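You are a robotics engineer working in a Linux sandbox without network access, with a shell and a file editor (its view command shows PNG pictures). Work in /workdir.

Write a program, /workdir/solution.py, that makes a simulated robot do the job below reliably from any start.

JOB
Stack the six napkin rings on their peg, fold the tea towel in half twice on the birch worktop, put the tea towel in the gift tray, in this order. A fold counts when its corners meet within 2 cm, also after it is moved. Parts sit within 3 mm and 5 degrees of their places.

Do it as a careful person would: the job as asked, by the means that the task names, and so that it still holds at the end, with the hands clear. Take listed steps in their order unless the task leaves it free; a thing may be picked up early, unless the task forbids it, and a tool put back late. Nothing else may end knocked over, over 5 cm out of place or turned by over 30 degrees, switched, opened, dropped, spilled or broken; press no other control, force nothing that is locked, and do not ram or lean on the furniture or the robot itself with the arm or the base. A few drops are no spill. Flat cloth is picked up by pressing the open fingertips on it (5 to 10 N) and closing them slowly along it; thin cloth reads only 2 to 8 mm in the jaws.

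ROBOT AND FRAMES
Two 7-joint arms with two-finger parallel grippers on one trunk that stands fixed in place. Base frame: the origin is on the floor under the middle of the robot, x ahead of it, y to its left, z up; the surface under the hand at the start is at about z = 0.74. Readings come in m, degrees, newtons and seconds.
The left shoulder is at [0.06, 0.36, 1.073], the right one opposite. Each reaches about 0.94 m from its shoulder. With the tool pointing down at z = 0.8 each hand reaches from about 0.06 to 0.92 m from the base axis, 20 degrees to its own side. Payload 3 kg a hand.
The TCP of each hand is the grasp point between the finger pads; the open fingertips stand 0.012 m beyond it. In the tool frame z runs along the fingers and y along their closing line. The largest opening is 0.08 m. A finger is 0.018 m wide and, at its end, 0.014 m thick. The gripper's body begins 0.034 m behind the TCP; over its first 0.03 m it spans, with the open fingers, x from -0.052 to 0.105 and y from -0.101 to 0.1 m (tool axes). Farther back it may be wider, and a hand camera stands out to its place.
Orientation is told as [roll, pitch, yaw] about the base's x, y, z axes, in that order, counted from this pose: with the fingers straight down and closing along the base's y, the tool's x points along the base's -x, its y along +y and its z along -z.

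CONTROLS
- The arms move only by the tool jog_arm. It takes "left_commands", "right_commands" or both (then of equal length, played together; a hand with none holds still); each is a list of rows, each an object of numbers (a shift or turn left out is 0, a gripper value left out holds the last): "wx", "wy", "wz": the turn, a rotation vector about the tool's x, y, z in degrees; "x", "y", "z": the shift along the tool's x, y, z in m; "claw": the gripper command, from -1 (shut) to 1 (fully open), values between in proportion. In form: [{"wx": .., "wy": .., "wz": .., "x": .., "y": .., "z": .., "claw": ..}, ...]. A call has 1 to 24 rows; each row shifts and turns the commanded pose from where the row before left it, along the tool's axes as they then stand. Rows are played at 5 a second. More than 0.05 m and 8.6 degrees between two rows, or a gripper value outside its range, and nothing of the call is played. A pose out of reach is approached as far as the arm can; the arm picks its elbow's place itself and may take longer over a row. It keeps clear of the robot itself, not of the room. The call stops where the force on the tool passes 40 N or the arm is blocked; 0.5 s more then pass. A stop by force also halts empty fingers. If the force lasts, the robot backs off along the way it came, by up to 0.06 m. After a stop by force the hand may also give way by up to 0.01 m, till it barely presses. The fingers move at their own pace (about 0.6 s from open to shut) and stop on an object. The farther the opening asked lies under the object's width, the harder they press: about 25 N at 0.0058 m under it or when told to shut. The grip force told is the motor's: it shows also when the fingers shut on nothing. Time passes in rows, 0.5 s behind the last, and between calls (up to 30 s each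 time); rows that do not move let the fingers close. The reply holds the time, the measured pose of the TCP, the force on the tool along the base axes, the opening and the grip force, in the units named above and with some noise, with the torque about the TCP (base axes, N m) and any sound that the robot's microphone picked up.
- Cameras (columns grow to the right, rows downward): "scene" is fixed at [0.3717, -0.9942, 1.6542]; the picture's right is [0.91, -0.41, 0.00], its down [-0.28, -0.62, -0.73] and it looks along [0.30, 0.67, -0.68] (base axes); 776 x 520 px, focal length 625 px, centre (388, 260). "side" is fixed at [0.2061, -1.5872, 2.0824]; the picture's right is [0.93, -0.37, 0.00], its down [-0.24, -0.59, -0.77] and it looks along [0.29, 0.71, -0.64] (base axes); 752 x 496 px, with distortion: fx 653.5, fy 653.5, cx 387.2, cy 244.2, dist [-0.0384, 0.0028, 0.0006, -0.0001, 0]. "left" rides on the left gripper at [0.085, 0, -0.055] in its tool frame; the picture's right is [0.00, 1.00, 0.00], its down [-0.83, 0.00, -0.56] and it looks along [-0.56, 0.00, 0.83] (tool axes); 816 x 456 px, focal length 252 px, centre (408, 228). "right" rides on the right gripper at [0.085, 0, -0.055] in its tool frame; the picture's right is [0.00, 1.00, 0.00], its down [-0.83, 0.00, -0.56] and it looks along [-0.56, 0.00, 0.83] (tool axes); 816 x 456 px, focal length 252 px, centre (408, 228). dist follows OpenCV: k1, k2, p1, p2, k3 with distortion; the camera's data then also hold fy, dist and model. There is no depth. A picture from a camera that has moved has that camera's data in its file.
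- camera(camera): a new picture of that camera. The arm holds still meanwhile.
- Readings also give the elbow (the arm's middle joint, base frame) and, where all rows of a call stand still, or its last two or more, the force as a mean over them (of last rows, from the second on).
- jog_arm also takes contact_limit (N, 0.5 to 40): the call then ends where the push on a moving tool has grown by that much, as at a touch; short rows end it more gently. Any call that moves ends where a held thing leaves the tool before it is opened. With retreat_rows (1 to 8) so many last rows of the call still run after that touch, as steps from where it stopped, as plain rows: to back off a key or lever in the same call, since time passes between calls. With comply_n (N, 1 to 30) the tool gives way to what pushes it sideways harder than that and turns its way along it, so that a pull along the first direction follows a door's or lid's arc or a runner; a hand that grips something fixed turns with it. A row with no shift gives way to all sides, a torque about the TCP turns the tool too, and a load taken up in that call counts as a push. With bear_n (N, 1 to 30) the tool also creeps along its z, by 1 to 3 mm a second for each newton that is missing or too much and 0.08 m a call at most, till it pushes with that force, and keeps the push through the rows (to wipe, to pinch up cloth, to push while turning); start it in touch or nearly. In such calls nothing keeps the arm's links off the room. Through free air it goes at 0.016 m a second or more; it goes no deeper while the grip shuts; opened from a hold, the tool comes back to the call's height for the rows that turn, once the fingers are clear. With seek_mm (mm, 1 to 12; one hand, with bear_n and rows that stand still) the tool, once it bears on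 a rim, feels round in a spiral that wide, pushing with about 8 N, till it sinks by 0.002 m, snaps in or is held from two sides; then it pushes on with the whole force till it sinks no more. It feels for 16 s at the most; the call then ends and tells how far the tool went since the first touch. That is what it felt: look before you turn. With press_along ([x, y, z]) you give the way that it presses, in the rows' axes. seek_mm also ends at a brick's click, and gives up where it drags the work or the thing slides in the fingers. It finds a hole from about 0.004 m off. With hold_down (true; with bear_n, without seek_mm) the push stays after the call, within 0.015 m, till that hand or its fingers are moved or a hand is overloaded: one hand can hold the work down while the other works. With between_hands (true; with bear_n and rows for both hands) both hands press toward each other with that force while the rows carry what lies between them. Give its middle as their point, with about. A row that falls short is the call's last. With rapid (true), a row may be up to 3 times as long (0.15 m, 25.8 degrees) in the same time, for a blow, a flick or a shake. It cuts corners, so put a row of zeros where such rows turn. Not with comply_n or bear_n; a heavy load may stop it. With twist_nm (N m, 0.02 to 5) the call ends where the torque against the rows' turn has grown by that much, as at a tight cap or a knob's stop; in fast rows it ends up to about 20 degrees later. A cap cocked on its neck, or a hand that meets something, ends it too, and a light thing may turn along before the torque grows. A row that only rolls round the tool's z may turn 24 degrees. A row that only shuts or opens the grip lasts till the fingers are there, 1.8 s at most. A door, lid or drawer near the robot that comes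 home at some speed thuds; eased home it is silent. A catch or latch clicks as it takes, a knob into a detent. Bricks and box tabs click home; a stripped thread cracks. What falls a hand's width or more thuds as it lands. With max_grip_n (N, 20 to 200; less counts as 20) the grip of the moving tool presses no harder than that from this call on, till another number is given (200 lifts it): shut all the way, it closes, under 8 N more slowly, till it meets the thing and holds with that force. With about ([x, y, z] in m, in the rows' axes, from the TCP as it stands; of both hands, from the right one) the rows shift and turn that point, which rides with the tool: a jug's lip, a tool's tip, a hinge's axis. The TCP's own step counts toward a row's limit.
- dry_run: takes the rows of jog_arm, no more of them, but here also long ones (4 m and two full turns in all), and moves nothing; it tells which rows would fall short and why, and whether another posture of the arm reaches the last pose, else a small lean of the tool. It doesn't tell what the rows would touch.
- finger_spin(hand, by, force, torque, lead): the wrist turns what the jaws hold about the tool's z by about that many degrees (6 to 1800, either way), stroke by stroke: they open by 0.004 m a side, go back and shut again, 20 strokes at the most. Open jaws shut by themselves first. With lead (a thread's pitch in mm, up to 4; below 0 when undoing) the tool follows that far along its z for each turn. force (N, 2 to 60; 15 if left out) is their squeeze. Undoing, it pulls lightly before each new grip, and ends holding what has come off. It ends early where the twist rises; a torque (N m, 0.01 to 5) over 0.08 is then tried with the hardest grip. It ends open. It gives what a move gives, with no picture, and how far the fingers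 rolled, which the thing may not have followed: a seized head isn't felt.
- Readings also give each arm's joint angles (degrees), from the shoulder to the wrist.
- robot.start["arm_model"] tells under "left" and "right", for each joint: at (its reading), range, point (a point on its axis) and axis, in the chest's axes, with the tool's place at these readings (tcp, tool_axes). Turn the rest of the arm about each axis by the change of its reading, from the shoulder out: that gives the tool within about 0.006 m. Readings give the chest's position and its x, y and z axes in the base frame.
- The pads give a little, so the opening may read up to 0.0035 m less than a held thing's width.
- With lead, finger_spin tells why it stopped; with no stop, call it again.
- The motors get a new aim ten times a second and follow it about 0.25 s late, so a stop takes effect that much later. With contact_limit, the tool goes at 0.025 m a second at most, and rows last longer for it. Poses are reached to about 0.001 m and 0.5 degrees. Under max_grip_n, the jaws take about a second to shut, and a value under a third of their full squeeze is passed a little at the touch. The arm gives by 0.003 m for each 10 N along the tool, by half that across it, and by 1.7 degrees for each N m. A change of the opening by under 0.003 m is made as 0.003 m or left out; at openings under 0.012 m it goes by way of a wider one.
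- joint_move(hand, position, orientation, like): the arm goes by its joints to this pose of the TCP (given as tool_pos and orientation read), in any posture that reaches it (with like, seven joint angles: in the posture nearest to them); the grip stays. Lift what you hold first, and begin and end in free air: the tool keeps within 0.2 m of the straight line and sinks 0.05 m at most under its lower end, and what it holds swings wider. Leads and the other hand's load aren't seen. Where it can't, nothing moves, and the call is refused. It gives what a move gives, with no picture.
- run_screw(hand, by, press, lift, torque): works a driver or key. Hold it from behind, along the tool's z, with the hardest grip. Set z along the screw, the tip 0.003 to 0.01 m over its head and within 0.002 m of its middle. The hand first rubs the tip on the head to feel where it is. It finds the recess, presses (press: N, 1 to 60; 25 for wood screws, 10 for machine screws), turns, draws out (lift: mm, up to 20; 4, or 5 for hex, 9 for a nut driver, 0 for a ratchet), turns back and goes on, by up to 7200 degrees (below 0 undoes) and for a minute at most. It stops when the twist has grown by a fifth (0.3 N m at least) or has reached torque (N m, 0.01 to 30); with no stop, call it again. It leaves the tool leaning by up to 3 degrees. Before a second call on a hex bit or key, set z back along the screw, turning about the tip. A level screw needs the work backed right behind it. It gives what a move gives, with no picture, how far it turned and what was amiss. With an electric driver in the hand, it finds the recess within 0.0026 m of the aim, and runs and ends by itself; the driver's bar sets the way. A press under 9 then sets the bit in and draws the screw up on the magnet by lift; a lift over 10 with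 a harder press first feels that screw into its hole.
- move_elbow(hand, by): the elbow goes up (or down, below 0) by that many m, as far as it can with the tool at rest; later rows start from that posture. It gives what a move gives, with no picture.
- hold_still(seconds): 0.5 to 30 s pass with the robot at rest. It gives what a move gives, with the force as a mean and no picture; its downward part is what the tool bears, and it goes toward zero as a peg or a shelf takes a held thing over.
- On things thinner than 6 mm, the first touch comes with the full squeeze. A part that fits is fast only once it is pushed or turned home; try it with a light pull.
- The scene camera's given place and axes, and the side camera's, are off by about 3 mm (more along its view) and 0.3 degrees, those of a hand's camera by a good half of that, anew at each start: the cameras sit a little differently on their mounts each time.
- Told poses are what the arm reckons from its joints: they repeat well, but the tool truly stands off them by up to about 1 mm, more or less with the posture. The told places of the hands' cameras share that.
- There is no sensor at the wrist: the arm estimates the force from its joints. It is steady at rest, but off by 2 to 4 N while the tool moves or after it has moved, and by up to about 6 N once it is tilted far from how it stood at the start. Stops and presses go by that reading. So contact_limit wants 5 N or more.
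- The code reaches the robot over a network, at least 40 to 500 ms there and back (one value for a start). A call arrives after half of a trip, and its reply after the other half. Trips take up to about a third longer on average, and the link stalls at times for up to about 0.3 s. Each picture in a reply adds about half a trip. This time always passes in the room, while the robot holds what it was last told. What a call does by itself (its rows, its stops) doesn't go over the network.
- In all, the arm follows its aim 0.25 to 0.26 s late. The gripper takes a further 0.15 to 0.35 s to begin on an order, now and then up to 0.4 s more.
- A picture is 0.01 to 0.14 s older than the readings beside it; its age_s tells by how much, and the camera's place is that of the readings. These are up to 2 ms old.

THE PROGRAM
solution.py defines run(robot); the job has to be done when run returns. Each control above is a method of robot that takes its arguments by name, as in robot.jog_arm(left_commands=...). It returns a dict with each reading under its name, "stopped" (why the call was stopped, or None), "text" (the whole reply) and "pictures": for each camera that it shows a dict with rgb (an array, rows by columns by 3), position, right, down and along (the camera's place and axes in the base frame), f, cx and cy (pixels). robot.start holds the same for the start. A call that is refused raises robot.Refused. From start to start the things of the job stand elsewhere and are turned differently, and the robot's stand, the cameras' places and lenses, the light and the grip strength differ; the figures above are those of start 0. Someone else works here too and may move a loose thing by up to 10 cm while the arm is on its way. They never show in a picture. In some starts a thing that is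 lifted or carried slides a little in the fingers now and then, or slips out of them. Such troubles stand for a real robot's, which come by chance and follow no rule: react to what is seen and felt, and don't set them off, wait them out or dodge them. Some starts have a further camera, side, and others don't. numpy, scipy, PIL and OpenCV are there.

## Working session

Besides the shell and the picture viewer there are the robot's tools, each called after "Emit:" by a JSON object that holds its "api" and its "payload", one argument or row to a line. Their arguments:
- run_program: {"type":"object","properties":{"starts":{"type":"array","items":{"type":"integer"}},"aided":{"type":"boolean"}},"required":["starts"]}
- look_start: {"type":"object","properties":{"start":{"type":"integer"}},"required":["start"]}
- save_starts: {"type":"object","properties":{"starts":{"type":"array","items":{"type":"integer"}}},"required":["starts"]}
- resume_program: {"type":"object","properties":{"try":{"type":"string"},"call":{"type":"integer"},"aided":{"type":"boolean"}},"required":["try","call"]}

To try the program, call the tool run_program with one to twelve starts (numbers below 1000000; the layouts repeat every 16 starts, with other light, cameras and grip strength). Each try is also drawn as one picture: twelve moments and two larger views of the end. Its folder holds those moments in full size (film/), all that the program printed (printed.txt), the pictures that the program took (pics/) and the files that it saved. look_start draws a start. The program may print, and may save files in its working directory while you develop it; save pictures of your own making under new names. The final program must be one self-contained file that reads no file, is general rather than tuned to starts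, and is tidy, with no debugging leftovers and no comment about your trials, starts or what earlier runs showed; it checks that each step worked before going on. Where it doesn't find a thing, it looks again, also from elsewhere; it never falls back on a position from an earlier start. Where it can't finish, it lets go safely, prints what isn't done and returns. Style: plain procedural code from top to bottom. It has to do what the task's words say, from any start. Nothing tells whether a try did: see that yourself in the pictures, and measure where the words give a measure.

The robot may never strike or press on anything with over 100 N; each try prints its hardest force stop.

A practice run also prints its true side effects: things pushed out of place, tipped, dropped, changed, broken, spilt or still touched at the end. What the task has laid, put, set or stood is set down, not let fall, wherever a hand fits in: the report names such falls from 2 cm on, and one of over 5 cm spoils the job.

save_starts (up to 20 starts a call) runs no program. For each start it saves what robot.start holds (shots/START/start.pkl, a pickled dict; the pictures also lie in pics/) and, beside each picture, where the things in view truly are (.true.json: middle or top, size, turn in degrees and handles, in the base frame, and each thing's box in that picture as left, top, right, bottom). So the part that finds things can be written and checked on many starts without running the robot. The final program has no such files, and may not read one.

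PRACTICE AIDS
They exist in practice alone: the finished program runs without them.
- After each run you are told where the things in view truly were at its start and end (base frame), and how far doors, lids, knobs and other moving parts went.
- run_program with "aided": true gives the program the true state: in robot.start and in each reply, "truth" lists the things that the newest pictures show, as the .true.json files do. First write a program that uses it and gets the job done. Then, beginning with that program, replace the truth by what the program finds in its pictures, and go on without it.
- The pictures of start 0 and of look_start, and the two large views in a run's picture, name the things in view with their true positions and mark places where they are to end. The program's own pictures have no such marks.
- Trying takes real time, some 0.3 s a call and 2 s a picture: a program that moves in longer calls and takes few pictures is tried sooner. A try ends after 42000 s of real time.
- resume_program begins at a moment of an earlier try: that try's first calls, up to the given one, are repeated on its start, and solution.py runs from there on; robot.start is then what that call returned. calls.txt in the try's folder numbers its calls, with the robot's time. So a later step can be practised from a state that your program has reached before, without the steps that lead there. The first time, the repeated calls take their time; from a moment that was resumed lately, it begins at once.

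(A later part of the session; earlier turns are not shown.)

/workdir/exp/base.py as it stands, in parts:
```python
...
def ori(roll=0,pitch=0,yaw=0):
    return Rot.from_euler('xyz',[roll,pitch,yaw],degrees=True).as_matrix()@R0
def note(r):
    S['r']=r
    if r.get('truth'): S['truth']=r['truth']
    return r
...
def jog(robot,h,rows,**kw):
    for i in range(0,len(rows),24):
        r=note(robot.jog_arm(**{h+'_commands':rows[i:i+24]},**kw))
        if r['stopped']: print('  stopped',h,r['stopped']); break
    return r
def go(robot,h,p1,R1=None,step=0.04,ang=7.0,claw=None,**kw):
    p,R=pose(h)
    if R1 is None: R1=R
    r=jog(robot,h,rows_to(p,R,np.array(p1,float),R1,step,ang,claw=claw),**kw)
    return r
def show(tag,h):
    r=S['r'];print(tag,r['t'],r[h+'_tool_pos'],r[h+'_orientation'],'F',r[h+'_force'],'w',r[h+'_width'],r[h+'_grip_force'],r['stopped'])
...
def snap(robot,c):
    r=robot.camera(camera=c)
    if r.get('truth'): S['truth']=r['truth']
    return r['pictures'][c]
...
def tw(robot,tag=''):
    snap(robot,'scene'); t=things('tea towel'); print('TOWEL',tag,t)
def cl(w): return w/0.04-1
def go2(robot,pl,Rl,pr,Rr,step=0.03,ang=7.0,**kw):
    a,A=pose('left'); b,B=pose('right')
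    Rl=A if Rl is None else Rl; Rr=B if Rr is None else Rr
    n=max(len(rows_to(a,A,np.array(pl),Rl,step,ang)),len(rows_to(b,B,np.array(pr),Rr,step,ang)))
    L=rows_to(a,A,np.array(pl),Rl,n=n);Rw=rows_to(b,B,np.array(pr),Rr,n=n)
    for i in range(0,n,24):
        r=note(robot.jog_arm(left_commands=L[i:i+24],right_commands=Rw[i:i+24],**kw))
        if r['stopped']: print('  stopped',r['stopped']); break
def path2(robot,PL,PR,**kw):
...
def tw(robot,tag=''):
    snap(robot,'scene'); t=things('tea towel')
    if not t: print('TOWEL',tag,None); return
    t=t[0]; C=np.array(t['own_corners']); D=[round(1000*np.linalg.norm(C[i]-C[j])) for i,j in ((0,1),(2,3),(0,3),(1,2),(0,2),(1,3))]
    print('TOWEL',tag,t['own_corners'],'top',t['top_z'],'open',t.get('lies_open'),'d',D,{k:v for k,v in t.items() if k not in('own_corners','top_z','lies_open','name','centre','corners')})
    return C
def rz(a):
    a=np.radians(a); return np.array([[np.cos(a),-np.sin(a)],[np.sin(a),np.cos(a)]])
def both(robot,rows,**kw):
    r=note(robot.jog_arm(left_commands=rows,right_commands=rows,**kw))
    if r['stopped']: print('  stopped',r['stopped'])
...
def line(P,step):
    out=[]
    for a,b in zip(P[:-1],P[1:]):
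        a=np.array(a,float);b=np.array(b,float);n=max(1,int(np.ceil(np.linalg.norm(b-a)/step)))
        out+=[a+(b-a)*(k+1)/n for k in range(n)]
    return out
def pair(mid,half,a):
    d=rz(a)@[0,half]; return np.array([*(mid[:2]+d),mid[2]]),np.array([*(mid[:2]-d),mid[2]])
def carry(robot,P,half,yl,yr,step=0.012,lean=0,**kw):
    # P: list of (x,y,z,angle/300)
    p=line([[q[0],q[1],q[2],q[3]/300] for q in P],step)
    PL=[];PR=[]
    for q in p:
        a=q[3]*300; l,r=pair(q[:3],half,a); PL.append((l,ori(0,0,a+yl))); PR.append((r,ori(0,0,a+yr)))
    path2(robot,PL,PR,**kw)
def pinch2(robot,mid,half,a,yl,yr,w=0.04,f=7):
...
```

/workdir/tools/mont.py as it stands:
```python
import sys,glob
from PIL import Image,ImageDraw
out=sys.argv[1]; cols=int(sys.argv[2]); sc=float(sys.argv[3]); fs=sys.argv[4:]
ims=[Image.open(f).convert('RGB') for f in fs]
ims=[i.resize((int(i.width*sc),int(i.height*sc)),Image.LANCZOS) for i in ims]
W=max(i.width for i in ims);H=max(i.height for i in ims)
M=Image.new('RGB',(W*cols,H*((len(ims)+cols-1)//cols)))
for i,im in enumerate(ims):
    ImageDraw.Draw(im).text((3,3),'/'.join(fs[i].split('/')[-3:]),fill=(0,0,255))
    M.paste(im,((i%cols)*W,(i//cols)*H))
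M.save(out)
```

Emit:
{"api": "resume_program", "payload": {
  "try": "runs/009_start10",
  "call": 40,
  "aided": true
}}

```text
start 10: the program ran to its end; ended at 122 s after 25 calls; force stops 0; side effects: none; picture: runs/010_start10/film.png
truly, at the start (base frame, m): napkin ring middle [0.302, 0.423, 0.758], turned 164.0 degrees; napkin ring middle [0.28, 0.531, 0.754], turned 173.0 degrees; napkin ring middle [0.397, 0.393, 0.758], turned -40.0 degrees; napkin ring middle [0.404, 0.497, 0.758], turned -60.0 degrees; napkin ring middle [0.469, 0.359, 0.754], turned -175.0 degrees; napkin ring middle [0.483, 0.531, 0.758], turned 170.0 degrees; tea towel middle [0.664, 0.173, 0.741], its own corners [[0.82, 0.418, 0.741], [0.484, 0.395, 0.752], [0.512, -0.063, 0.741], [0.845, -0.041, 0.747]], 100% lying open; birch worktop top [0.648, 0.09, 0.74], turned -90.0 degrees; gift tray top [0.5, -0.344, 0.744], turned -96.0 degrees; wooden peg middle [0.57, 0.455, 0.818], turned -90.0 degrees; ring board middle [0.453, 0.455, 0.744], turned -90.0 degrees
truly, at the end (base frame, m): napkin ring middle [0.302, 0.423, 0.758], turned 164.0 degrees; napkin ring middle [0.28, 0.531, 0.754], turned 173.0 degrees; napkin ring middle [0.397, 0.393, 0.758], turned -40.0 degrees; napkin ring middle [0.404, 0.497, 0.758], turned -60.0 degrees; napkin ring middle [0.469, 0.359, 0.754], turned -174.0 degrees; napkin ring middle [0.483, 0.531, 0.758], turned 170.0 degrees; tea towel middle [0.581, -0.036, 0.75], its own corners [[0.433, 0.054, 0.743], [0.446, 0.046, 0.741], [0.539, -0.066, 0.741], [0.67, 0.031, 0.741]], 29% lying open; birch worktop top [0.648, 0.09, 0.74], turned -90.0 degrees; gift tray top [0.5, -0.344, 0.744], turned -96.0 degrees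; ring board middle [0.453, 0.455, 0.744], turned -90.0 degrees; wooden peg middle [0.57, 0.455, 0.818], turned -90.0 degrees; gift tray middle [0.5, -0.344, 0.752], turned -96.0 degrees; card leaflet middle [0.942, 0.09, 0.873], turned -90.0 degrees
re 83.7 [0.5428, 0.0932, 0.758] [-0.1, 0.1, -90.3] F [0.3, 0.9, 0.4] w 0.0454 0.1 None
pre 83.7 [0.5434, -0.0828, 0.7588] [0.0, 0.1, 89.7] F [0.8, 0.0, 0.8] w 0.0451 0.1 None
p 90.4 [0.5435, 0.0932, 0.7547] [0.0, -0.1, -90.1] F [0.5, 0.6, 6.5] w 0.0024 33.0 None
p 90.4 [0.5436, -0.082, 0.7545] [0.1, -0.1, 89.9] F [-1.2, 0.0, 7.0] w 0.0022 33.4 None
TOWEL pinched [[0.693, 0.125, 0.743], [0.392, 0.119, 0.742], [0.379, 0.106, 0.741], [0.705, 0.111, 0.741]] top 0.762 open 0.48 d [301, 326, 19, 18, 315, 313] {}
TOWEL hang [[0.538, 0.119, 0.766], [0.526, 0.115, 0.763], [0.438, -0.012, 0.741], [0.63, -0.008, 0.741]] top 0.932 open 0.19 d [13, 192, 159, 156, 167, 163] {}
TOWEL hang [[0.383, 0.147, 0.771], [0.388, 0.119, 0.767], [0.535, -0.026, 0.741], [0.636, 0.087, 0.741]] top 0.935 open 0.17 d [29, 152, 262, 208, 232, 251] {}
l 100.8 [0.4146, 0.1359, 0.9344] [0.1, -0.1, -10.5] F [1.7, 0.2, 0.2] w 0.0024 32.8 None
l 100.8 [0.5868, 0.1047, 0.9353] [-0.2, 0.2, 169.6] F [1.5, -0.7, -0.2] w 0.0022 32.9 None
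t: 100.8
left_tool_pos: [0.4146, 0.1359, 0.9344]
left_orientation: [0.1, -0.1, -10.5]
left_force: [1.7, 0.2, 0.2]
left_ft_torque: [-0.07, 0.28, -0.1]
left_width: 0.0024
left_grip_force: 32.8
left_joint angles: [-89.4, 16.6, 119.4, 150.7, -23.1, 39.9, 38.6]
left_elbow: [0.132, 0.4109, 1.387]
right_tool_pos: [0.5868, 0.1047, 0.9353]
right_orientation: [-0.2, 0.2, 169.6]
right_force: [1.5, -0.7, -0.2]
right_ft_torque: [0.16, 0.09, -0.11]
right_width: 0.0022
right_grip_force: 32.9
right_joint angles: [0.7, 50.4, 55.5, 86.3, -43.8, 66.6, -105.4]
right_elbow: [0.333, -0.2891, 1.2381]
left joints allow a turn about the tool's z of: [260.0, -90.0]
right joints allow a turn about the tool's z of: [0.0, -110.0]
chest position: [-0.0001, -0.0001, 1.0731]
chest axes: [[1.0, 0.0001, 0.0001], [-0.0001, 1.0, 0.0], [-0.0001, 0.0, 1.0]]
l 108.4 [0.4464, -0.0793, 0.779] [0.1, -0.1, -10.1] F [4.6, 0.5, 0.4] w 0.0024 32.4 None
l 108.4 [0.6209, -0.124, 0.7696] [0.0, -0.4, 170.5] F [-2.0, 2.9, 0.2] w 0.0022 33.1 None
TOWEL laid [[0.433, 0.056, 0.743], [0.445, 0.048, 0.741], [0.539, -0.065, 0.741], [0.67, 0.032, 0.741]] top 0.78 open 0.26 d [15, 163, 238, 147, 161, 226] {}
TOWEL released [[0.433, 0.053, 0.743], [0.446, 0.046, 0.741], [0.539, -0.066, 0.741], [0.67, 0.031, 0.741]] top 0.777 open 0.29 d [15, 163, 238, 146, 159, 225] {}
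TOWEL r [[0.433, 0.054, 0.743], [0.446, 0.046, 0.741], [0.539, -0.066, 0.741], [0.67, 0.031, 0.741]] top 0.778 open 0.29 d [15, 163, 238, 146, 160, 225] {}
```

```bash
cd /workdir; P=$(ls -d runs/* | tail -1)/pics; tail -1 $P/../calls.txt; python3 tools/mont.py view/a.png 2 0.8 $(ls $P/*left.png $P/*right.png | grep -v 000_ | sort| tail -4) $(ls $P/*scene.png | tail -4 | head -2)
```

```text
65 121.8 s camera
```

View /workdir/view/a.png

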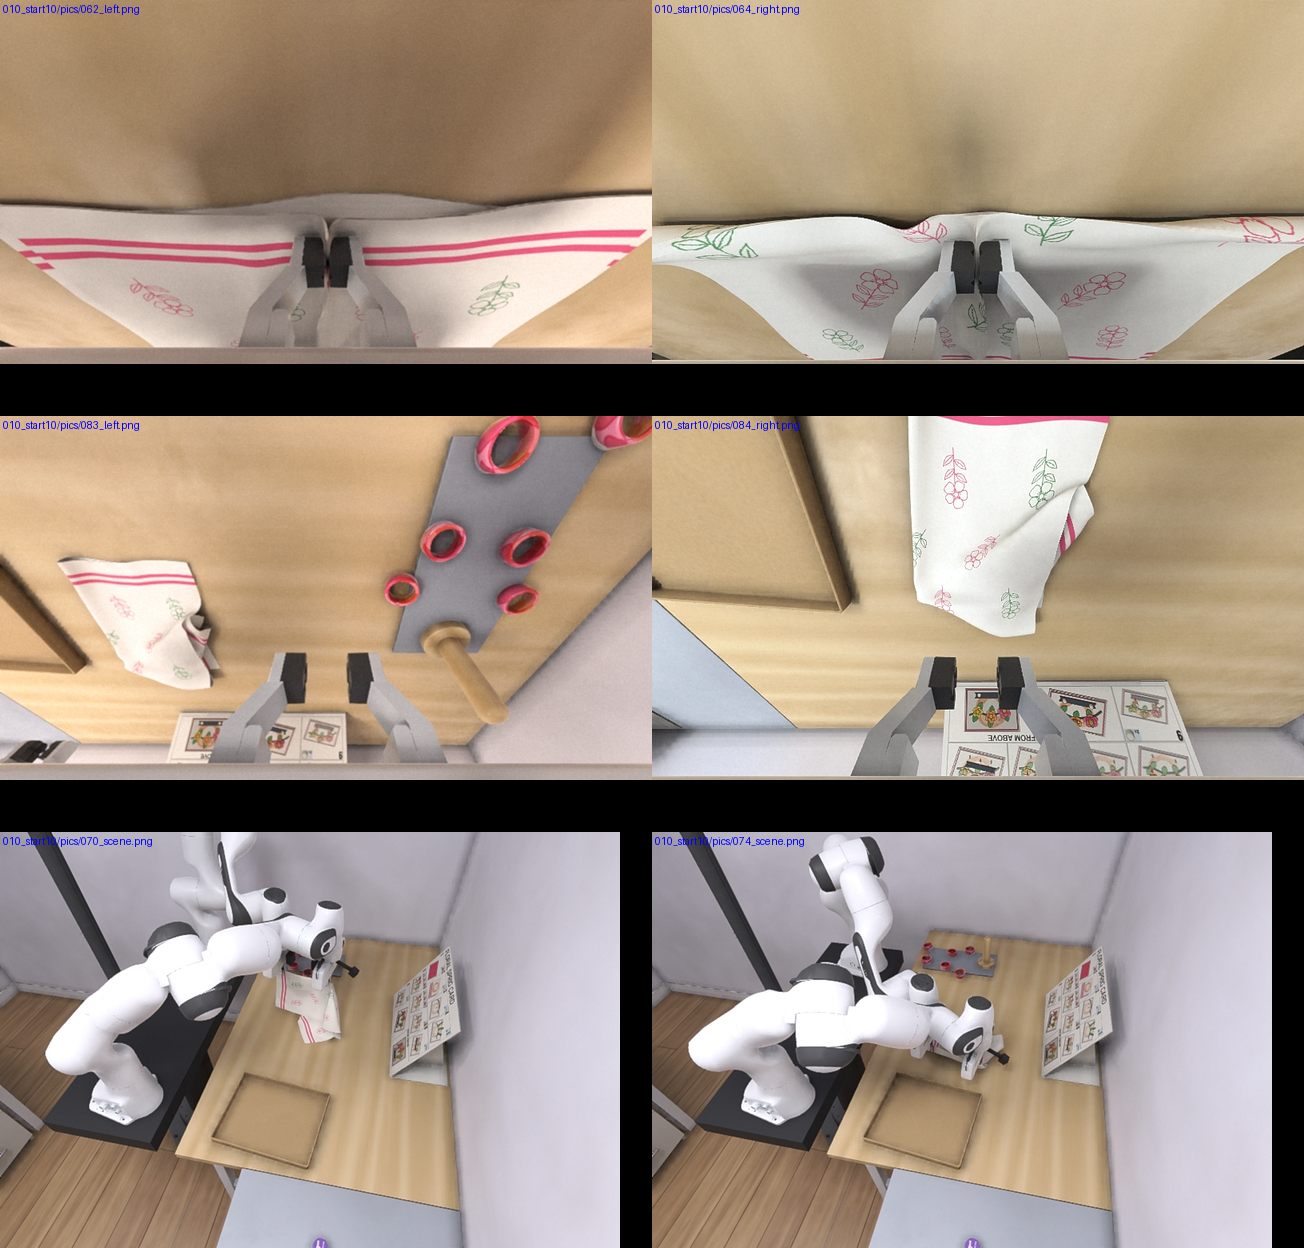

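```bash
cd /workdir; cat > exp/e10.py <<'E'
def run(robot):
    note(robot.start)
    C=tw(robot,'s'); c=C.mean(0)
    half=0.088; a=0
    for dx,w,f in ((0,0.07,7),(-0.095,0.045,15),(0.095,0.06,12)):
        m=np.array([c[0]+dx,c[1]-0.113]); print('TEST',dx,w,f)
        pinch2(robot,m,half,a,-90,90,w=w,f=f); snap(robot,'left'); snap(robot,'right'); tw(robot,'pinched')
        both(robot,[dict(claw=float(cl(c))) for c in np.arange(0.012,w,0.008)]+[dict(claw=cl(w))],bear_n=f)
        l,r=pair(np.array([*m,0.8]),half,a); go2(robot,l,None,r,None); tw(robot,'undone')
E
cat exp/base.py exp/e10.py > solution.py
```

```text
(no output)
```

Emit:
{"api": "resume_program", "payload": {
  "try": "runs/009_start10",
  "call": 40,
  "aided": true
}}

```text
start 10: the program ran to its end; ended at 147 s after 34 calls; force stops 1, the hardest at 48 N; side effects: none; picture: runs/011_start10/film.png
truly, at the start (base frame, m): napkin ring middle [0.302, 0.423, 0.758], turned 164.0 degrees; napkin ring middle [0.28, 0.531, 0.754], turned 173.0 degrees; napkin ring middle [0.397, 0.393, 0.758], turned -40.0 degrees; napkin ring middle [0.404, 0.497, 0.758], turned -60.0 degrees; napkin ring middle [0.469, 0.359, 0.754], turned -175.0 degrees; napkin ring middle [0.483, 0.531, 0.758], turned 170.0 degrees; tea towel middle [0.664, 0.173, 0.741], its own corners [[0.82, 0.418, 0.741], [0.484, 0.395, 0.752], [0.512, -0.063, 0.741], [0.845, -0.041, 0.747]], 100% lying open; birch worktop top [0.648, 0.09, 0.74], turned -90.0 degrees; gift tray top [0.5, -0.344, 0.744], turned -96.0 degrees; wooden peg middle [0.57, 0.455, 0.818], turned -90.0 degrees; ring board middle [0.453, 0.455, 0.744], turned -90.0 degrees
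truly, at the end (base frame, m): napkin ring middle [0.302, 0.423, 0.758], turned 164.0 degrees; napkin ring middle [0.28, 0.531, 0.754], turned 173.0 degrees; napkin ring middle [0.397, 0.393, 0.758], turned -40.0 degrees; napkin ring middle [0.483, 0.531, 0.758], turned 170.0 degrees; tea towel middle [0.543, 0.004, 0.744], its own corners [[0.696, 0.12, 0.742], [0.398, 0.118, 0.742], [0.387, 0.109, 0.741], [0.697, 0.109, 0.741]], 48% lying open; birch worktop top [0.648, 0.09, 0.74], turned -90.0 degrees; gift tray top [0.5, -0.344, 0.744], turned -96.0 degrees; gift tray middle [0.5, -0.344, 0.752], turned -96.0 degrees; card leaflet middle [0.942, 0.09, 0.873], turned -90.0 degrees; wooden peg middle [0.57, 0.455, 0.818], turned -90.0 degrees; ring board middle [0.453, 0.455, 0.744], turned -90.0 degrees
3] w 0.0702 0.0 None
p 91.3 [0.5442, 0.0929, 0.7551] [0.1, -0.1, -90.2] F [1.4, -0.8, 7.3] w 0.0038 33.0 None
p 91.3 [0.544, -0.0825, 0.7544] [-0.3, -0.3, 89.8] F [0.0, 0.8, 7.2] w 0.0035 33.5 None
TOWEL pinched [[0.681, 0.124, 0.743], [0.405, 0.119, 0.741], [0.4, 0.111, 0.741], [0.684, 0.114, 0.741]] top 0.769 open 0.43 d [276, 284, 11, 9, 281, 279] {}
TOWEL undone [[0.704, 0.126, 0.743], [0.375, 0.119, 0.741], [0.37, 0.11, 0.741], [0.706, 0.117, 0.741]] top 0.756 open 0.51 d [329, 336, 9, 10, 334, 331] {}
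TEST -0.095 0.045 15
pre 110.7 [0.4476, 0.0938, 0.7576] [-0.2, 0.2, -90.1] F [1.0, 1.6, -0.2] w 0.0448 0.0 None
pre 110.7 [0.4477, -0.0817, 0.7582] [-0.1, 0.2, 90.2] F [0.3, 0.2, -0.6] w 0.0454 0.1 None
  stopped stopped in row 1 (left hand): the force on the tool passed its limit at 48 N (the readings are from after the stop); the commanded pose is now the measured one
p 114.4 [0.4484, 0.0921, 0.7552] [0.0, 0.3, -90.2] F [0.9, 0.6, 2.5] w 0.0348 0.3 stopped in row 1 (left hand): the force on the tool passed its limit at 48 N (the readings are from after the stop); the commanded pose is now the measured one
p 114.4 [0.4499, -0.0814, 0.7545] [-0.2, -0.2, 90.0] F [-0.4, -0.4, 0.8] w 0.0405 0.1 stopped in row 1 (left hand): the force on the tool passed its limit at 48 N (the readings are from after the stop); the commanded pose is now the measured one
TOWEL pinched [[0.702, 0.129, 0.743], [0.379, 0.118, 0.741], [0.374, 0.11, 0.741], [0.701, 0.12, 0.741]] top 0.756 open 0.5 d [323, 327, 9, 9, 329, 322] {}
  stopped stopped in row 1 (right hand): the held thing left the tool; the commanded pose is now the measured one
TOWEL undone [[0.693, 0.125, 0.743], [0.378, 0.112, 0.742], [0.365, 0.102, 0.741], [0.697, 0.113, 0.741]] top 0.768 open 0.49 d [315, 332, 13, 16, 329, 319] {}
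TEST 0.095 0.06 12
pre 124.0 [0.6377, 0.0925, 0.7577] [0.0, 0.1, -89.8] F [0.4, 0.6, 0.1] w 0.0597 0.0 None
pre 124.0 [0.6381, -0.083, 0.7569] [0.1, 0.0, 90.0] F [0.4, -0.2, 0.4] w 0.0605 0.1 None
p 137.0 [0.6396, 0.0913, 0.7547] [0.2, 0.0, -90.0] F [-0.6, -1.2, 12.1] w 0.0043 7.9 None
p 137.0 [0.6407, -0.0813, 0.7547] [-0.7, -0.3, 90.2] F [2.2, 0.8, 12.7] w 0.0035 7.0 None
TOWEL pinched [[0.668, 0.12, 0.742], [0.398, 0.118, 0.742], [0.387, 0.109, 0.741], [0.675, 0.111, 0.741]] top 0.768 open 0.44 d [270, 288, 11, 14, 281, 277] {}
TOWEL undone [[0.696, 0.12, 0.742], [0.398, 0.118, 0.742], [0.387, 0.109, 0.741], [0.697, 0.109, 0.741]] top 0.766 open 0.48 d [298, 310, 11, 14, 309, 299] {}
```

```bash
cd /workdir; P=$(ls -d runs/* | tail -1)/pics; tail -1 $P/../calls.txt; python3 tools/mont.py view/a.png 2 0.7 $(ls $P/*left.png $P/*right.png | grep -v 000_ | sort| tail -6)
```

```text
74 146.7 s camera
```

View /workdir/view/a.png

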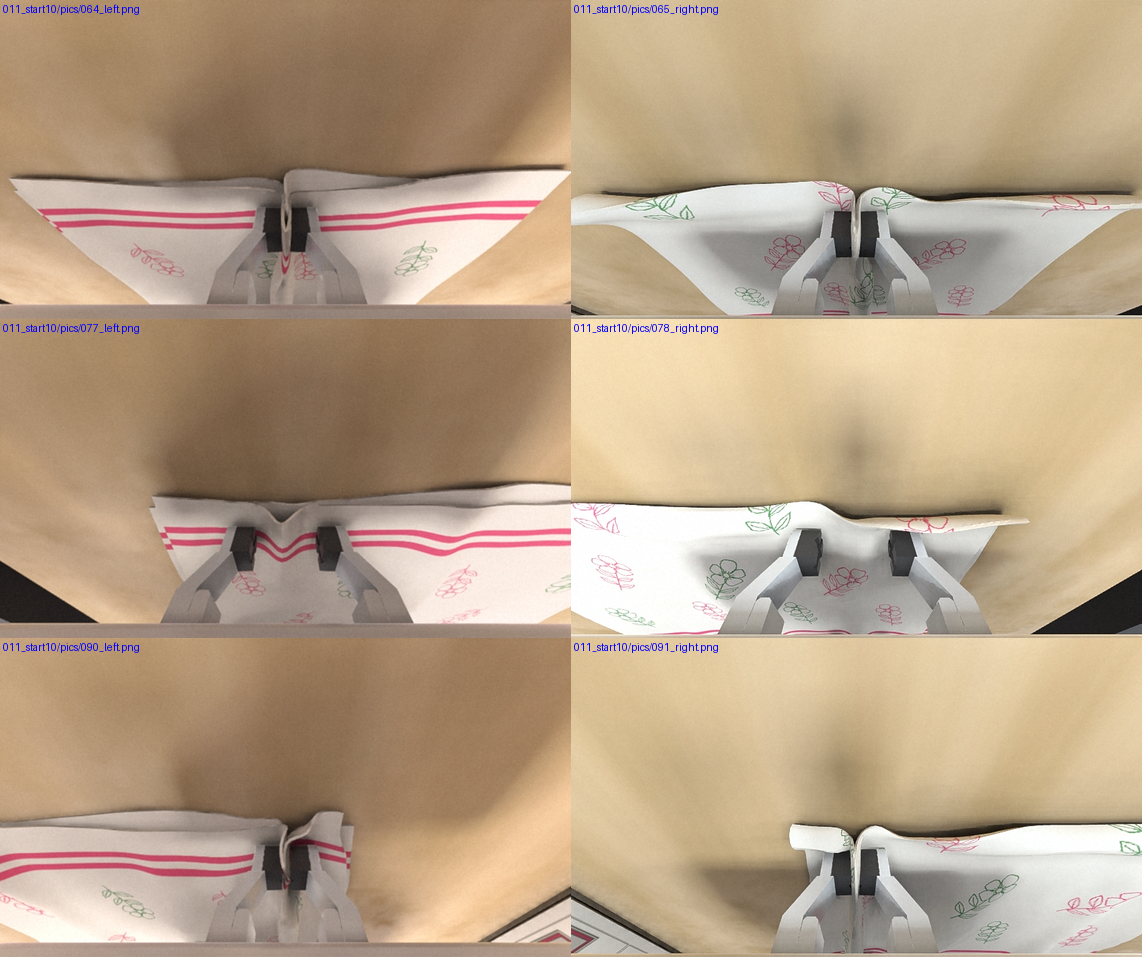

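```bash
cd /workdir; cat > exp/e11.py <<'E'
def run(robot):
    note(robot.start)
    C=tw(robot,'s'); c=C.mean(0)
    m=np.array([c[0],c[1]-0.113]); half=0.09; a=0
    pinch2(robot,m,half,a,-90,90,w=0.08); tw(robot,'pinched')
    x,y=m
    A=-60; d=rz(A)@[1,0]; e=np.array([0.56,-0.06])
    def at(s,z): return (*(e-s*d),z,A)
    carry(robot,[(x,y,0.754,a),(x,y,0.92,a)],half,-90,90,step=0.015); tw(robot,'hang')
    carry(robot,[(x,y,0.92,a),at(0.21,0.92)],half,-90,90,step=0.012); tw(robot,'hang'); show('l','left');show('l','right')
    carry(robot,[at(0.21,0.92),at(0.17,0.885),at(0,0.772)],half,-90,90); show('l','left');show('l','right')
    tw(robot,'laid'); snap(robot,'left'); snap(robot,'right')
    both(robot,[dict(claw=cl(0.03)),{}])
    carry(robot,[at(0,0.772),at(-0.04,0.772),at(-0.04,0.9)],half,-90,90,step=0.015)
    C=tw(robot,'released')
    go(robot,'left',[0.55,0.25,0.95],ori(0,0,-90)); go(robot,'right',[0.6,-0.04,0.92],ori(0,0,0))
    tw(robot,'r'); snap(robot,'left'); snap(robot,'right')
E
cat exp/base.py exp/e11.py > solution.py
```

```text
(no output)
```

Emit:
{"api": "resume_program", "payload": {
  "try": "runs/009_start10",
  "call": 40,
  "aided": true
}}

```text
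start 10: the program ran to its end; ended at 122 s after 23 calls; force stops 0; side effects: none; picture: runs/012_start10/film.png
truly, at the start (base frame, m): napkin ring middle [0.302, 0.423, 0.758], turned 164.0 degrees; napkin ring middle [0.28, 0.531, 0.754], turned 173.0 degrees; napkin ring middle [0.397, 0.393, 0.758], turned -40.0 degrees; napkin ring middle [0.404, 0.497, 0.758], turned -60.0 degrees; napkin ring middle [0.469, 0.359, 0.754], turned -175.0 degrees; napkin ring middle [0.483, 0.531, 0.758], turned 170.0 degrees; tea towel middle [0.664, 0.173, 0.741], its own corners [[0.82, 0.418, 0.741], [0.484, 0.395, 0.752], [0.512, -0.063, 0.741], [0.845, -0.041, 0.747]], 100% lying open; birch worktop top [0.648, 0.09, 0.74], turned -90.0 degrees; gift tray top [0.5, -0.344, 0.744], turned -96.0 degrees; wooden peg middle [0.57, 0.455, 0.818], turned -90.0 degrees; ring board middle [0.453, 0.455, 0.744], turned -90.0 degrees
truly, at the end (base frame, m): napkin ring middle [0.302, 0.423, 0.758], turned 164.0 degrees; napkin ring middle [0.469, 0.359, 0.754], turned -174.0 degrees; napkin ring middle [0.483, 0.531, 0.758], turned 170.0 degrees; tea towel middle [0.537, -0.018, 0.744], its own corners [[0.595, 0.099, 0.741], [0.602, 0.111, 0.742], [0.589, 0.111, 0.742], [0.578, 0.105, 0.741]], 28% lying open; birch worktop top [0.648, 0.09, 0.74], turned -90.0 degrees; gift tray top [0.5, -0.344, 0.744], turned -96.0 degrees; wooden peg middle [0.57, 0.455, 0.818], turned -90.0 degrees; ring board middle [0.453, 0.455, 0.744], turned -90.0 degrees; gift tray middle [0.5, -0.344, 0.752], turned -96.0 degrees; card leaflet middle [0.942, 0.09, 0.873], turned -90.0 degrees
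TOWEL s [[0.713, 0.122, 0.743], [0.376, 0.122, 0.741], [0.373, 0.114, 0.741], [0.71, 0.114, 0.741]] top 0.755 open 0.51 d [337, 337, 9, 9, 340, 334] {}
pre 84.0 [0.5425, 0.0947, 0.7584] [0.0, 0.1, -90.3] F [-0.1, 0.8, 0.8] w 0.0797 0.0 None
pre 84.0 [0.5427, -0.0858, 0.7582] [0.0, 0.1, 89.6] F [1.1, 0.4, -0.3] w 0.0799 0.0 None
p 95.9 [0.5429, 0.0947, 0.7548] [-0.1, -0.2, -90.0] F [0.1, -1.0, 6.7] w 0.0062 32.8 None
p 95.9 [0.5437, -0.085, 0.7542] [-0.3, 0.0, 89.9] F [0.8, -0.6, 8.4] w 0.0035 33.5 None
TOWEL pinched [[0.676, 0.122, 0.743], [0.413, 0.121, 0.741], [0.409, 0.113, 0.741], [0.678, 0.111, 0.741]] top 0.772 open 0.41 d [263, 269, 11, 9, 267, 265] {}
TOWEL hang [[0.546, 0.117, 0.766], [0.531, 0.124, 0.776], [0.532, 0.114, 0.765], [0.538, 0.105, 0.76]] top 0.933 open 0.06 d [19, 12, 16, 15, 14, 26] {}
TOWEL hang [[0.555, 0.175, 0.772], [0.551, 0.192, 0.781], [0.547, 0.185, 0.769], [0.541, 0.176, 0.764]] top 0.937 open 0.06 d [20, 12, 16, 14, 13, 25] {}
l 104.6 [0.5324, 0.1667, 0.9205] [0.1, 0.3, -149.8] F [-0.2, -0.4, -1.0] w 0.0038 33.1 None
l 104.6 [0.3779, 0.0771, 0.9203] [0.4, 0.0, 30.0] F [2.9, 1.0, -0.7] w 0.0035 33.1 None
l 110.3 [0.6357, -0.0146, 0.7714] [-0.1, -0.1, -150.1] F [-1.3, -0.4, 0.6] w 0.0038 32.9 None
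l 110.3 [0.4809, -0.1042, 0.773] [-0.1, 0.1, 30.1] F [1.7, 0.8, -0.1] w 0.0035 32.8 None
TOWEL laid [[0.595, 0.098, 0.741], [0.601, 0.109, 0.743], [0.589, 0.11, 0.742], [0.579, 0.104, 0.741]] top 0.79 open 0.23 d [13, 12, 17, 12, 13, 23] {}
TOWEL released [[0.595, 0.099, 0.741], [0.602, 0.111, 0.742], [0.589, 0.111, 0.742], [0.578, 0.105, 0.741]] top 0.761 open 0.28 d [14, 13, 18, 13, 13, 25] {}
TOWEL r [[0.595, 0.099, 0.741], [0.602, 0.111, 0.742], [0.589, 0.111, 0.742], [0.578, 0.105, 0.741]] top 0.761 open 0.28 d [14, 13, 18, 13, 13, 25] {}
```

```bash
cd /workdir; P=$(ls -d runs/* | tail -1)/pics; tail -1 $P/../calls.txt; python3 tools/mont.py view/a.png 2 0.7 $(ls $P/*left.png $P/*right.png | grep -v 000_ | sort| tail -4)
```

```text
63 121.7 s camera
```

View /workdir/view/a.png

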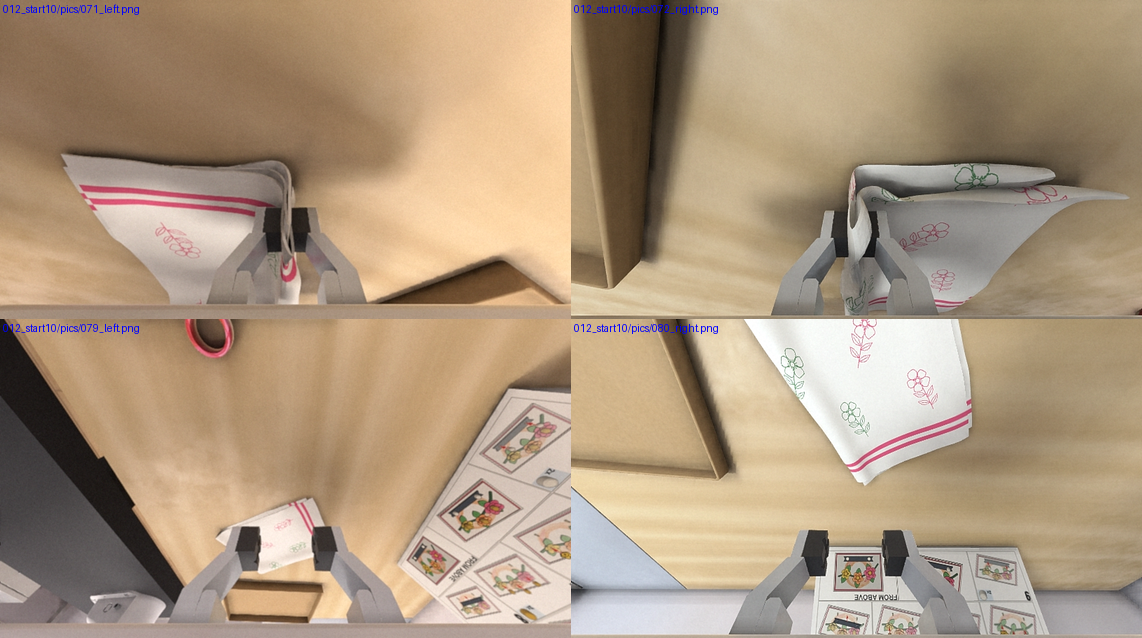

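```bash
cd /workdir; cat > exp/e12.py <<'E'
def run(robot):
    note(robot.start)
    tw(robot,'s')
    go(robot,'left',[0.4,0.3,1.0],ori(0,0,-45))
    A=-60; d=rz(A)@[1,0]; g=np.array([0.572,-0.091])-0.026*d; w=0.06; h='right'
    go(robot,h,[*g,0.85],ori(0,0,A+90),claw=cl(w)); go(robot,h,[*g,0.762]); snap(robot,h)
    jog(robot,h,[{}]*6,bear_n=7); show('bear',h)
    jog(robot,h,[dict(claw=float(cl(c))) for c in np.arange(w-0.006,0.015,-0.006)]+[dict(claw=-1),{}],bear_n=7); show('p',h); snap(robot,h); tw(robot,'pinched')
    B=-96; dt=rz(B)@[1,0]; T=np.array([0.5,-0.344])
    def mv(P,step):
        p=line([[q[0],q[1],q[2],q[3]/300] for q in P],step)
        path2(robot,None,[(q[:3],ori(0,0,q[3]*300+90)) for q in p])
    P=[(*g,0.756,A),(*g,0.83,A),(*(T-0.12*dt),0.83,B),(*(T-0.03*dt),0.83,B),(*(T+0.075*dt),0.775,B)]
    mv(P[:2],0.01); tw(robot,'lift'); snap(robot,h)
    mv(P[1:3],0.01); tw(robot,'wall'); snap(robot,h)
    mv(P[2:],0.01); tw(robot,'in'); snap(robot,h)
    jog(robot,h,[dict(claw=cl(0.03)),{}]); 
    go(robot,h,[*(T+0.085*dt),0.785],step=0.005); go(robot,h,[*(T+0.085*dt),0.86],step=0.02); go(robot,h,[*(T+[0.06,0]),0.92]); tw(robot,'done'); snap(robot,h)
E
cat exp/base.py exp/e12.py > solution.py
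```

```text
(no output)
```

Emit:
{"api": "resume_program", "payload": {
  "try": "runs/012_start10",
  "call": 63,
  "aided": true
}}

```text
start 10: the program ran to its end; ended at 157 s after 24 calls; force stops 0; side effects: none; picture: runs/013_start10/film.png
truly, at the start (base frame, m): napkin ring middle [0.302, 0.423, 0.758], turned 164.0 degrees; napkin ring middle [0.28, 0.531, 0.754], turned 173.0 degrees; napkin ring middle [0.397, 0.393, 0.758], turned -40.0 degrees; napkin ring middle [0.404, 0.497, 0.758], turned -60.0 degrees; napkin ring middle [0.469, 0.359, 0.754], turned -175.0 degrees; napkin ring middle [0.483, 0.531, 0.758], turned 170.0 degrees; tea towel middle [0.664, 0.173, 0.741], its own corners [[0.82, 0.418, 0.741], [0.484, 0.395, 0.752], [0.512, -0.063, 0.741], [0.845, -0.041, 0.747]], 100% lying open; birch worktop top [0.648, 0.09, 0.74], turned -90.0 degrees; gift tray top [0.5, -0.344, 0.744], turned -96.0 degrees; wooden peg middle [0.57, 0.455, 0.818], turned -90.0 degrees; ring board middle [0.453, 0.455, 0.744], turned -90.0 degrees
truly, at the end (base frame, m): napkin ring middle [0.302, 0.423, 0.758], turned 164.0 degrees; napkin ring middle [0.28, 0.531, 0.754], turned 173.0 degrees; napkin ring middle [0.397, 0.393, 0.758], turned -40.0 degrees; napkin ring middle [0.404, 0.497, 0.758], turned -60.0 degrees; napkin ring middle [0.469, 0.359, 0.754], turned -174.0 degrees; napkin ring middle [0.483, 0.531, 0.758], turned 170.0 degrees; tea towel middle [0.501, -0.381, 0.751], its own corners [[0.62, -0.317, 0.745], [0.626, -0.32, 0.749], [0.617, -0.307, 0.748], [0.606, -0.31, 0.747]], 25% lying open; birch worktop top [0.648, 0.09, 0.74], turned -90.0 degrees; gift tray top [0.5, -0.344, 0.744],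 turned -96.0 degrees; gift tray middle [0.5, -0.344, 0.752], turned -96.0 degrees; ring board middle [0.453, 0.455, 0.744], turned -90.0 degrees; wooden peg middle [0.57, 0.455, 0.818], turned -90.0 degrees; ink pot middle [0.703, -0.665, 0.75], turned -90.0 degrees
truly, parts that move: pink box inner wall turns from 90 (shut) to 0 (open) degrees: 0 at the start, 0 to 0 on the way, 0 at the end; pink box wall top turns from 90 (shut) to 0 (open) degrees: -0 at the start, -0 to -0 on the way, -0 at the end; pink box right front ear turns from 90 (shut) to 0 (open) degrees: -0 at the start, -0 to -0 on the way, -0 at the end
TOWEL s [[0.595, 0.099, 0.741], [0.602, 0.111, 0.742], [0.589, 0.111, 0.742], [0.578, 0.105, 0.741]] top 0.761 open 0.28 d [14, 13, 18, 13, 13, 25] {}
bear 129.9 [0.5598, -0.0671, 0.755] [0.3, -0.2, 30.0] F [0.9, -0.7, 7.0] w 0.0605 0.0 None
p 135.0 [0.5602, -0.0672, 0.7552] [-0.1, -0.5, 30.0] F [1.2, 0.4, 6.6] w 0.007 29.0 None
TOWEL pinched [[0.606, 0.081, 0.741], [0.616, 0.087, 0.744], [0.6, 0.093, 0.742], [0.589, 0.087, 0.742]] top 0.774 open 0.25 d [12, 13, 18, 17, 13, 27] {}
TOWEL lift [[0.622, 0.052, 0.741], [0.632, 0.055, 0.745], [0.617, 0.061, 0.743], [0.606, 0.056, 0.742]] top 0.843 open 0.2 d [11, 12, 17, 16, 10, 26] {}
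TOWEL wall [[0.637, -0.171, 0.741], [0.647, -0.175, 0.745], [0.638, -0.161, 0.743], [0.626, -0.16, 0.742]] top 0.847 open 0.19 d [11, 12, 16, 17, 10, 26] {}
TOWEL in [[0.62, -0.317, 0.745], [0.626, -0.321, 0.749], [0.616, -0.307, 0.748], [0.606, -0.31, 0.747]] top 0.792 open 0.23 d [8, 10, 16, 17, 11, 23] {}
TOWEL done [[0.62, -0.317, 0.745], [0.626, -0.32, 0.749], [0.617, -0.307, 0.748], [0.606, -0.31, 0.747]] top 0.775 open 0.25 d [8, 11, 16, 16, 11, 22] {}
```

```bash
cd /workdir; P=$(ls -d runs/* | tail -1)/pics; tail -1 $P/../calls.txt; python3 tools/mont.py view/a.png 2 0.7 $(ls $P/*left.png $P/*right.png | grep -v 000_ | sort| tail -6)
```

```text
87 156.6 s camerals: cannot access 'runs/013_start10/pics/*left.png': No such file or directory
```

View /workdir/view/a.png

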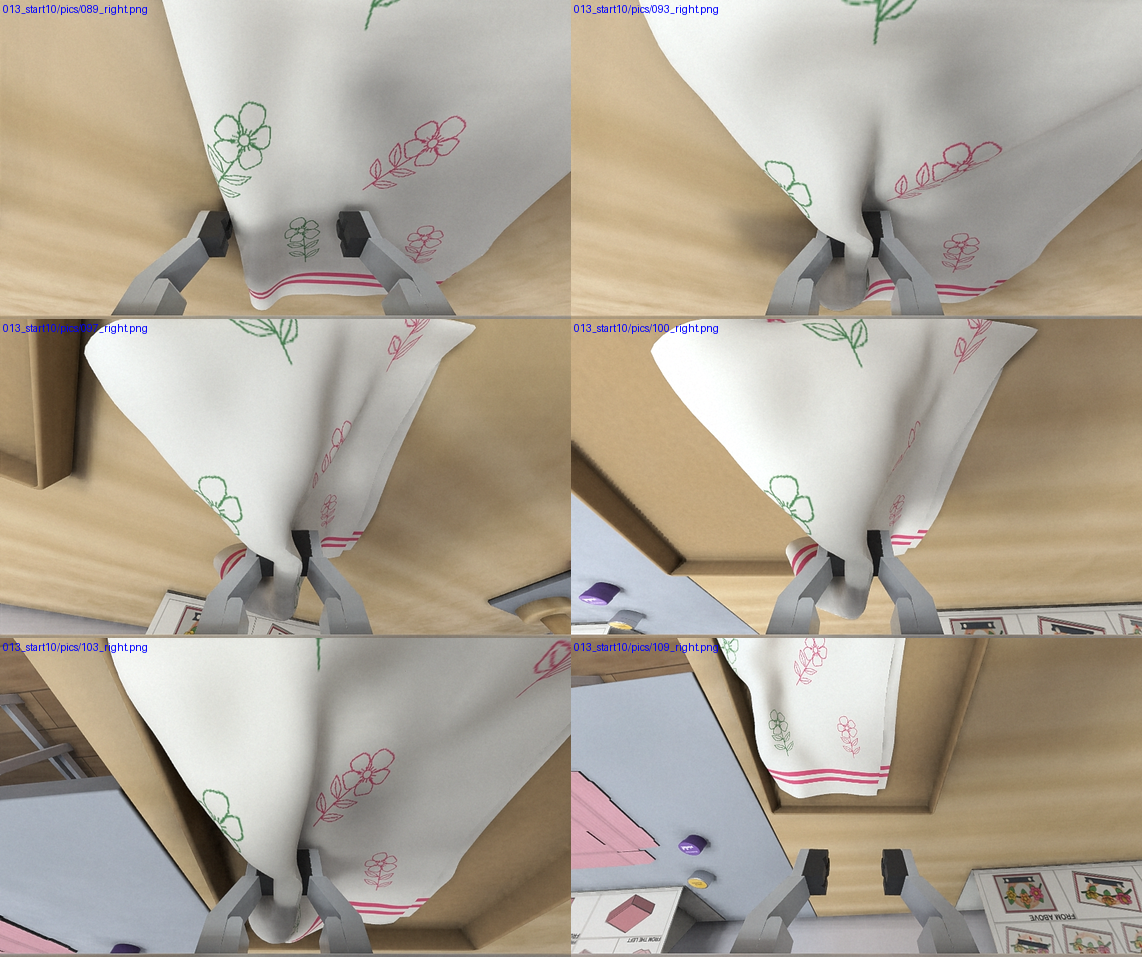

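```bash
cd /workdir; cat > tools/v.py <<'E'
import numpy as np, cv2, json, pickle, glob
from PIL import Image
def load(f):
    d=json.load(open(f.replace('.png','.json'))); d={k:(np.array(v) if isinstance(v,list) else v) for k,v in d.items()}
    d['rgb']=np.array(Image.open(f).convert('RGB')); return d
def proj(p,X):
    X=np.asarray(X,float)-p['position']; z=X@p['along']
    return np.stack([p['cx']+p['f']*(X@p['right'])/z,p['cy']+p['f']*(X@p['down'])/z],-1)
def circ(c,r,z,n=60):
    a=np.linspace(0,2*np.pi,n); return np.c_[c[0]+r*np.cos(a),c[1]+r*np.sin(a),np.full(n,z)]
def zoom(p,box,k,curves=(),cols=None):
    x0,y0,x1,y1=box; im=cv2.resize(p['rgb'][y0:y1,x0:x1],None,fx=k,fy=k,interpolation=cv2.INTER_CUBIC)
    for i,c in enumerate(curves):
        q=(proj(p,c)-[x0,y0])*k-0.5
        for u in q: cv2.circle(im,(int(round(u[0])),int(round(u[1]))),1,(0,255,0) if cols is None else cols[i],-1)
    return im
E
cat > /tmp/a.py <<'E'
import sys; sys.path.insert(0,'tools')
from v import *
P='runs/002_start0/pics/'
a=load(P+'007_left.png'); c=[0.504,0.313]
A=zoom(a,(328,235,488,385),4,[circ(c,0.023,0.758),circ(c,0.0215,0.767),circ(c,0.0215,0.749),circ(c,0.018,0.767),circ(c,0.018,0.749)])
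b=load(P+'004_left.png')
B=zoom(b,(355,172,461,272),6,[circ(c,0.023,0.758),circ(c,0.0215,0.767),circ(c,0.0215,0.749),circ(c,0.018,0.767),circ(c,0.018,0.749)])
d=load(P+'013_left.png'); c=[0.67,0.355]
D=zoom(d,(328,110,488,260),4,[circ(c,0.038,0.765),circ(c,0.038,0.749),circ(c,0.016,0.765),circ(c,0.016,0.87)])
e=load(P+'002_left.png')
E=zoom(e,(365,205,493,325),5,[circ(c,0.038,0.765),circ(c,0.038,0.749),circ(c,0.016,0.765),circ(c,0.016,0.87),circ(c,0.001,0.888)])
Image.fromarray(np.vstack([np.hstack([A[:,:636],B]),np.hstack([D[:,:636],E[:,:636]])])).save('view/a.png')
E
python3 /tmp/a.py
```

```text
(no output)
```

View /workdir/view/a.png

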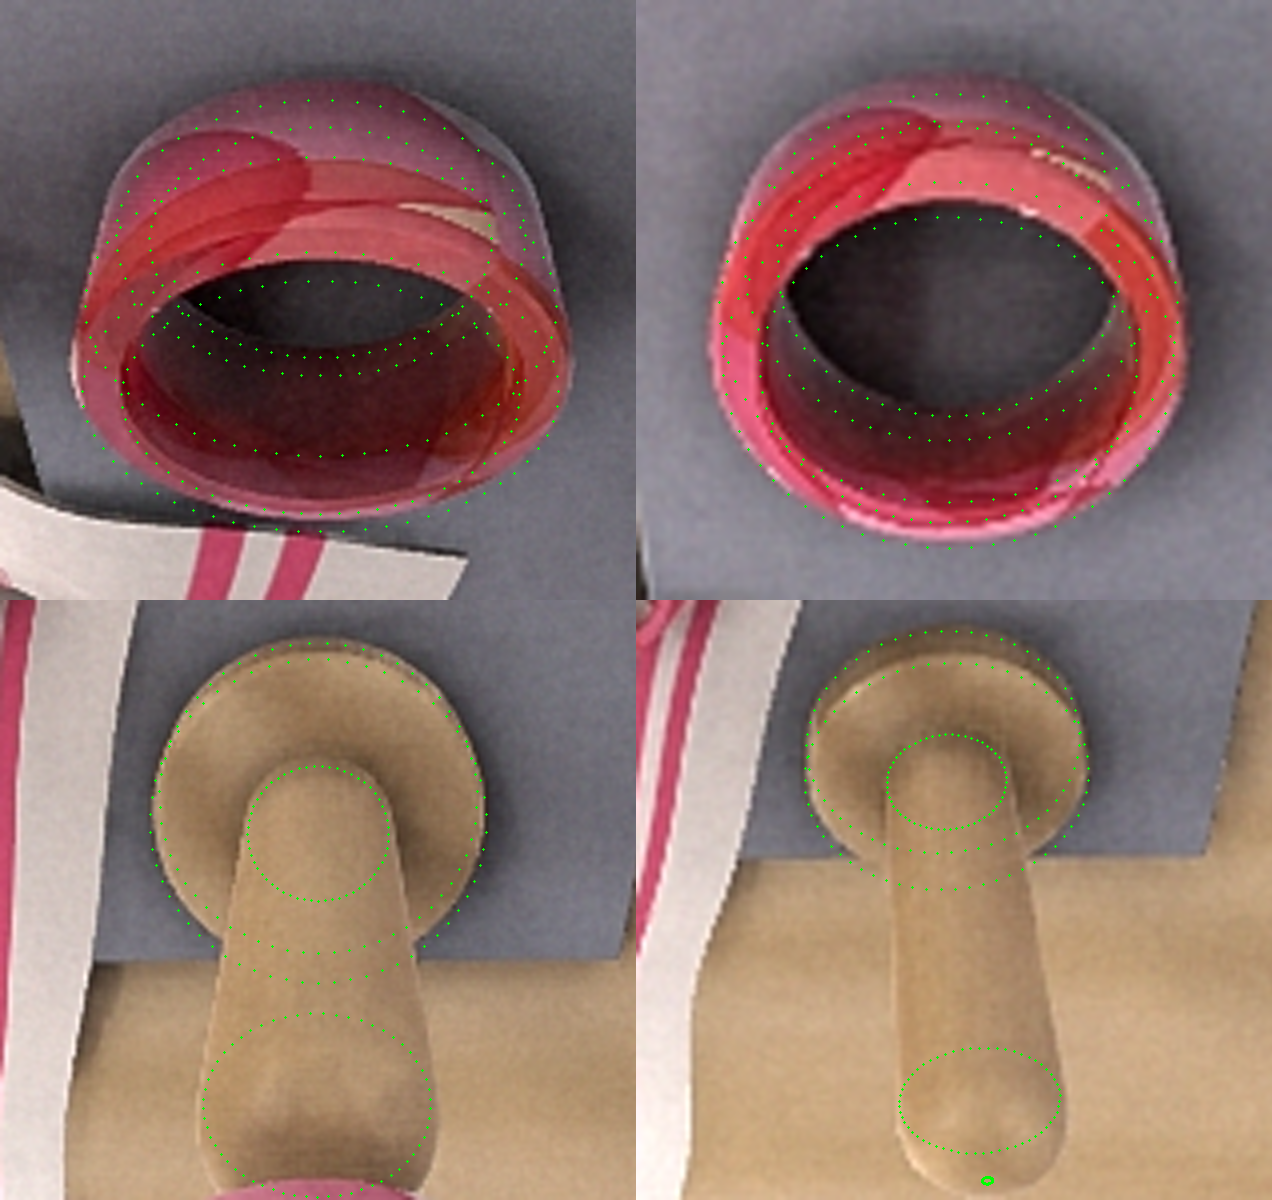

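```bash
cd /workdir; cat > /tmp/a.py <<'E'
import sys; sys.path.insert(0,'tools')
from v import *
rows=[]
for s in (0,4,6,14):
    r=[]
    for c in ('left','right'):
        p=pickle.load(open(f'shots/{s}/start.pkl','rb'))['pictures'][c]
        r+=[zoom(p,(250,285,325,370),4),zoom(p,(492,285,567,370),4)]
    rows.append(np.hstack(r))
Image.fromarray(np.vstack(rows)).save('view/a.png')
E
python3 /tmp/a.py
```

```text
(no output)
```

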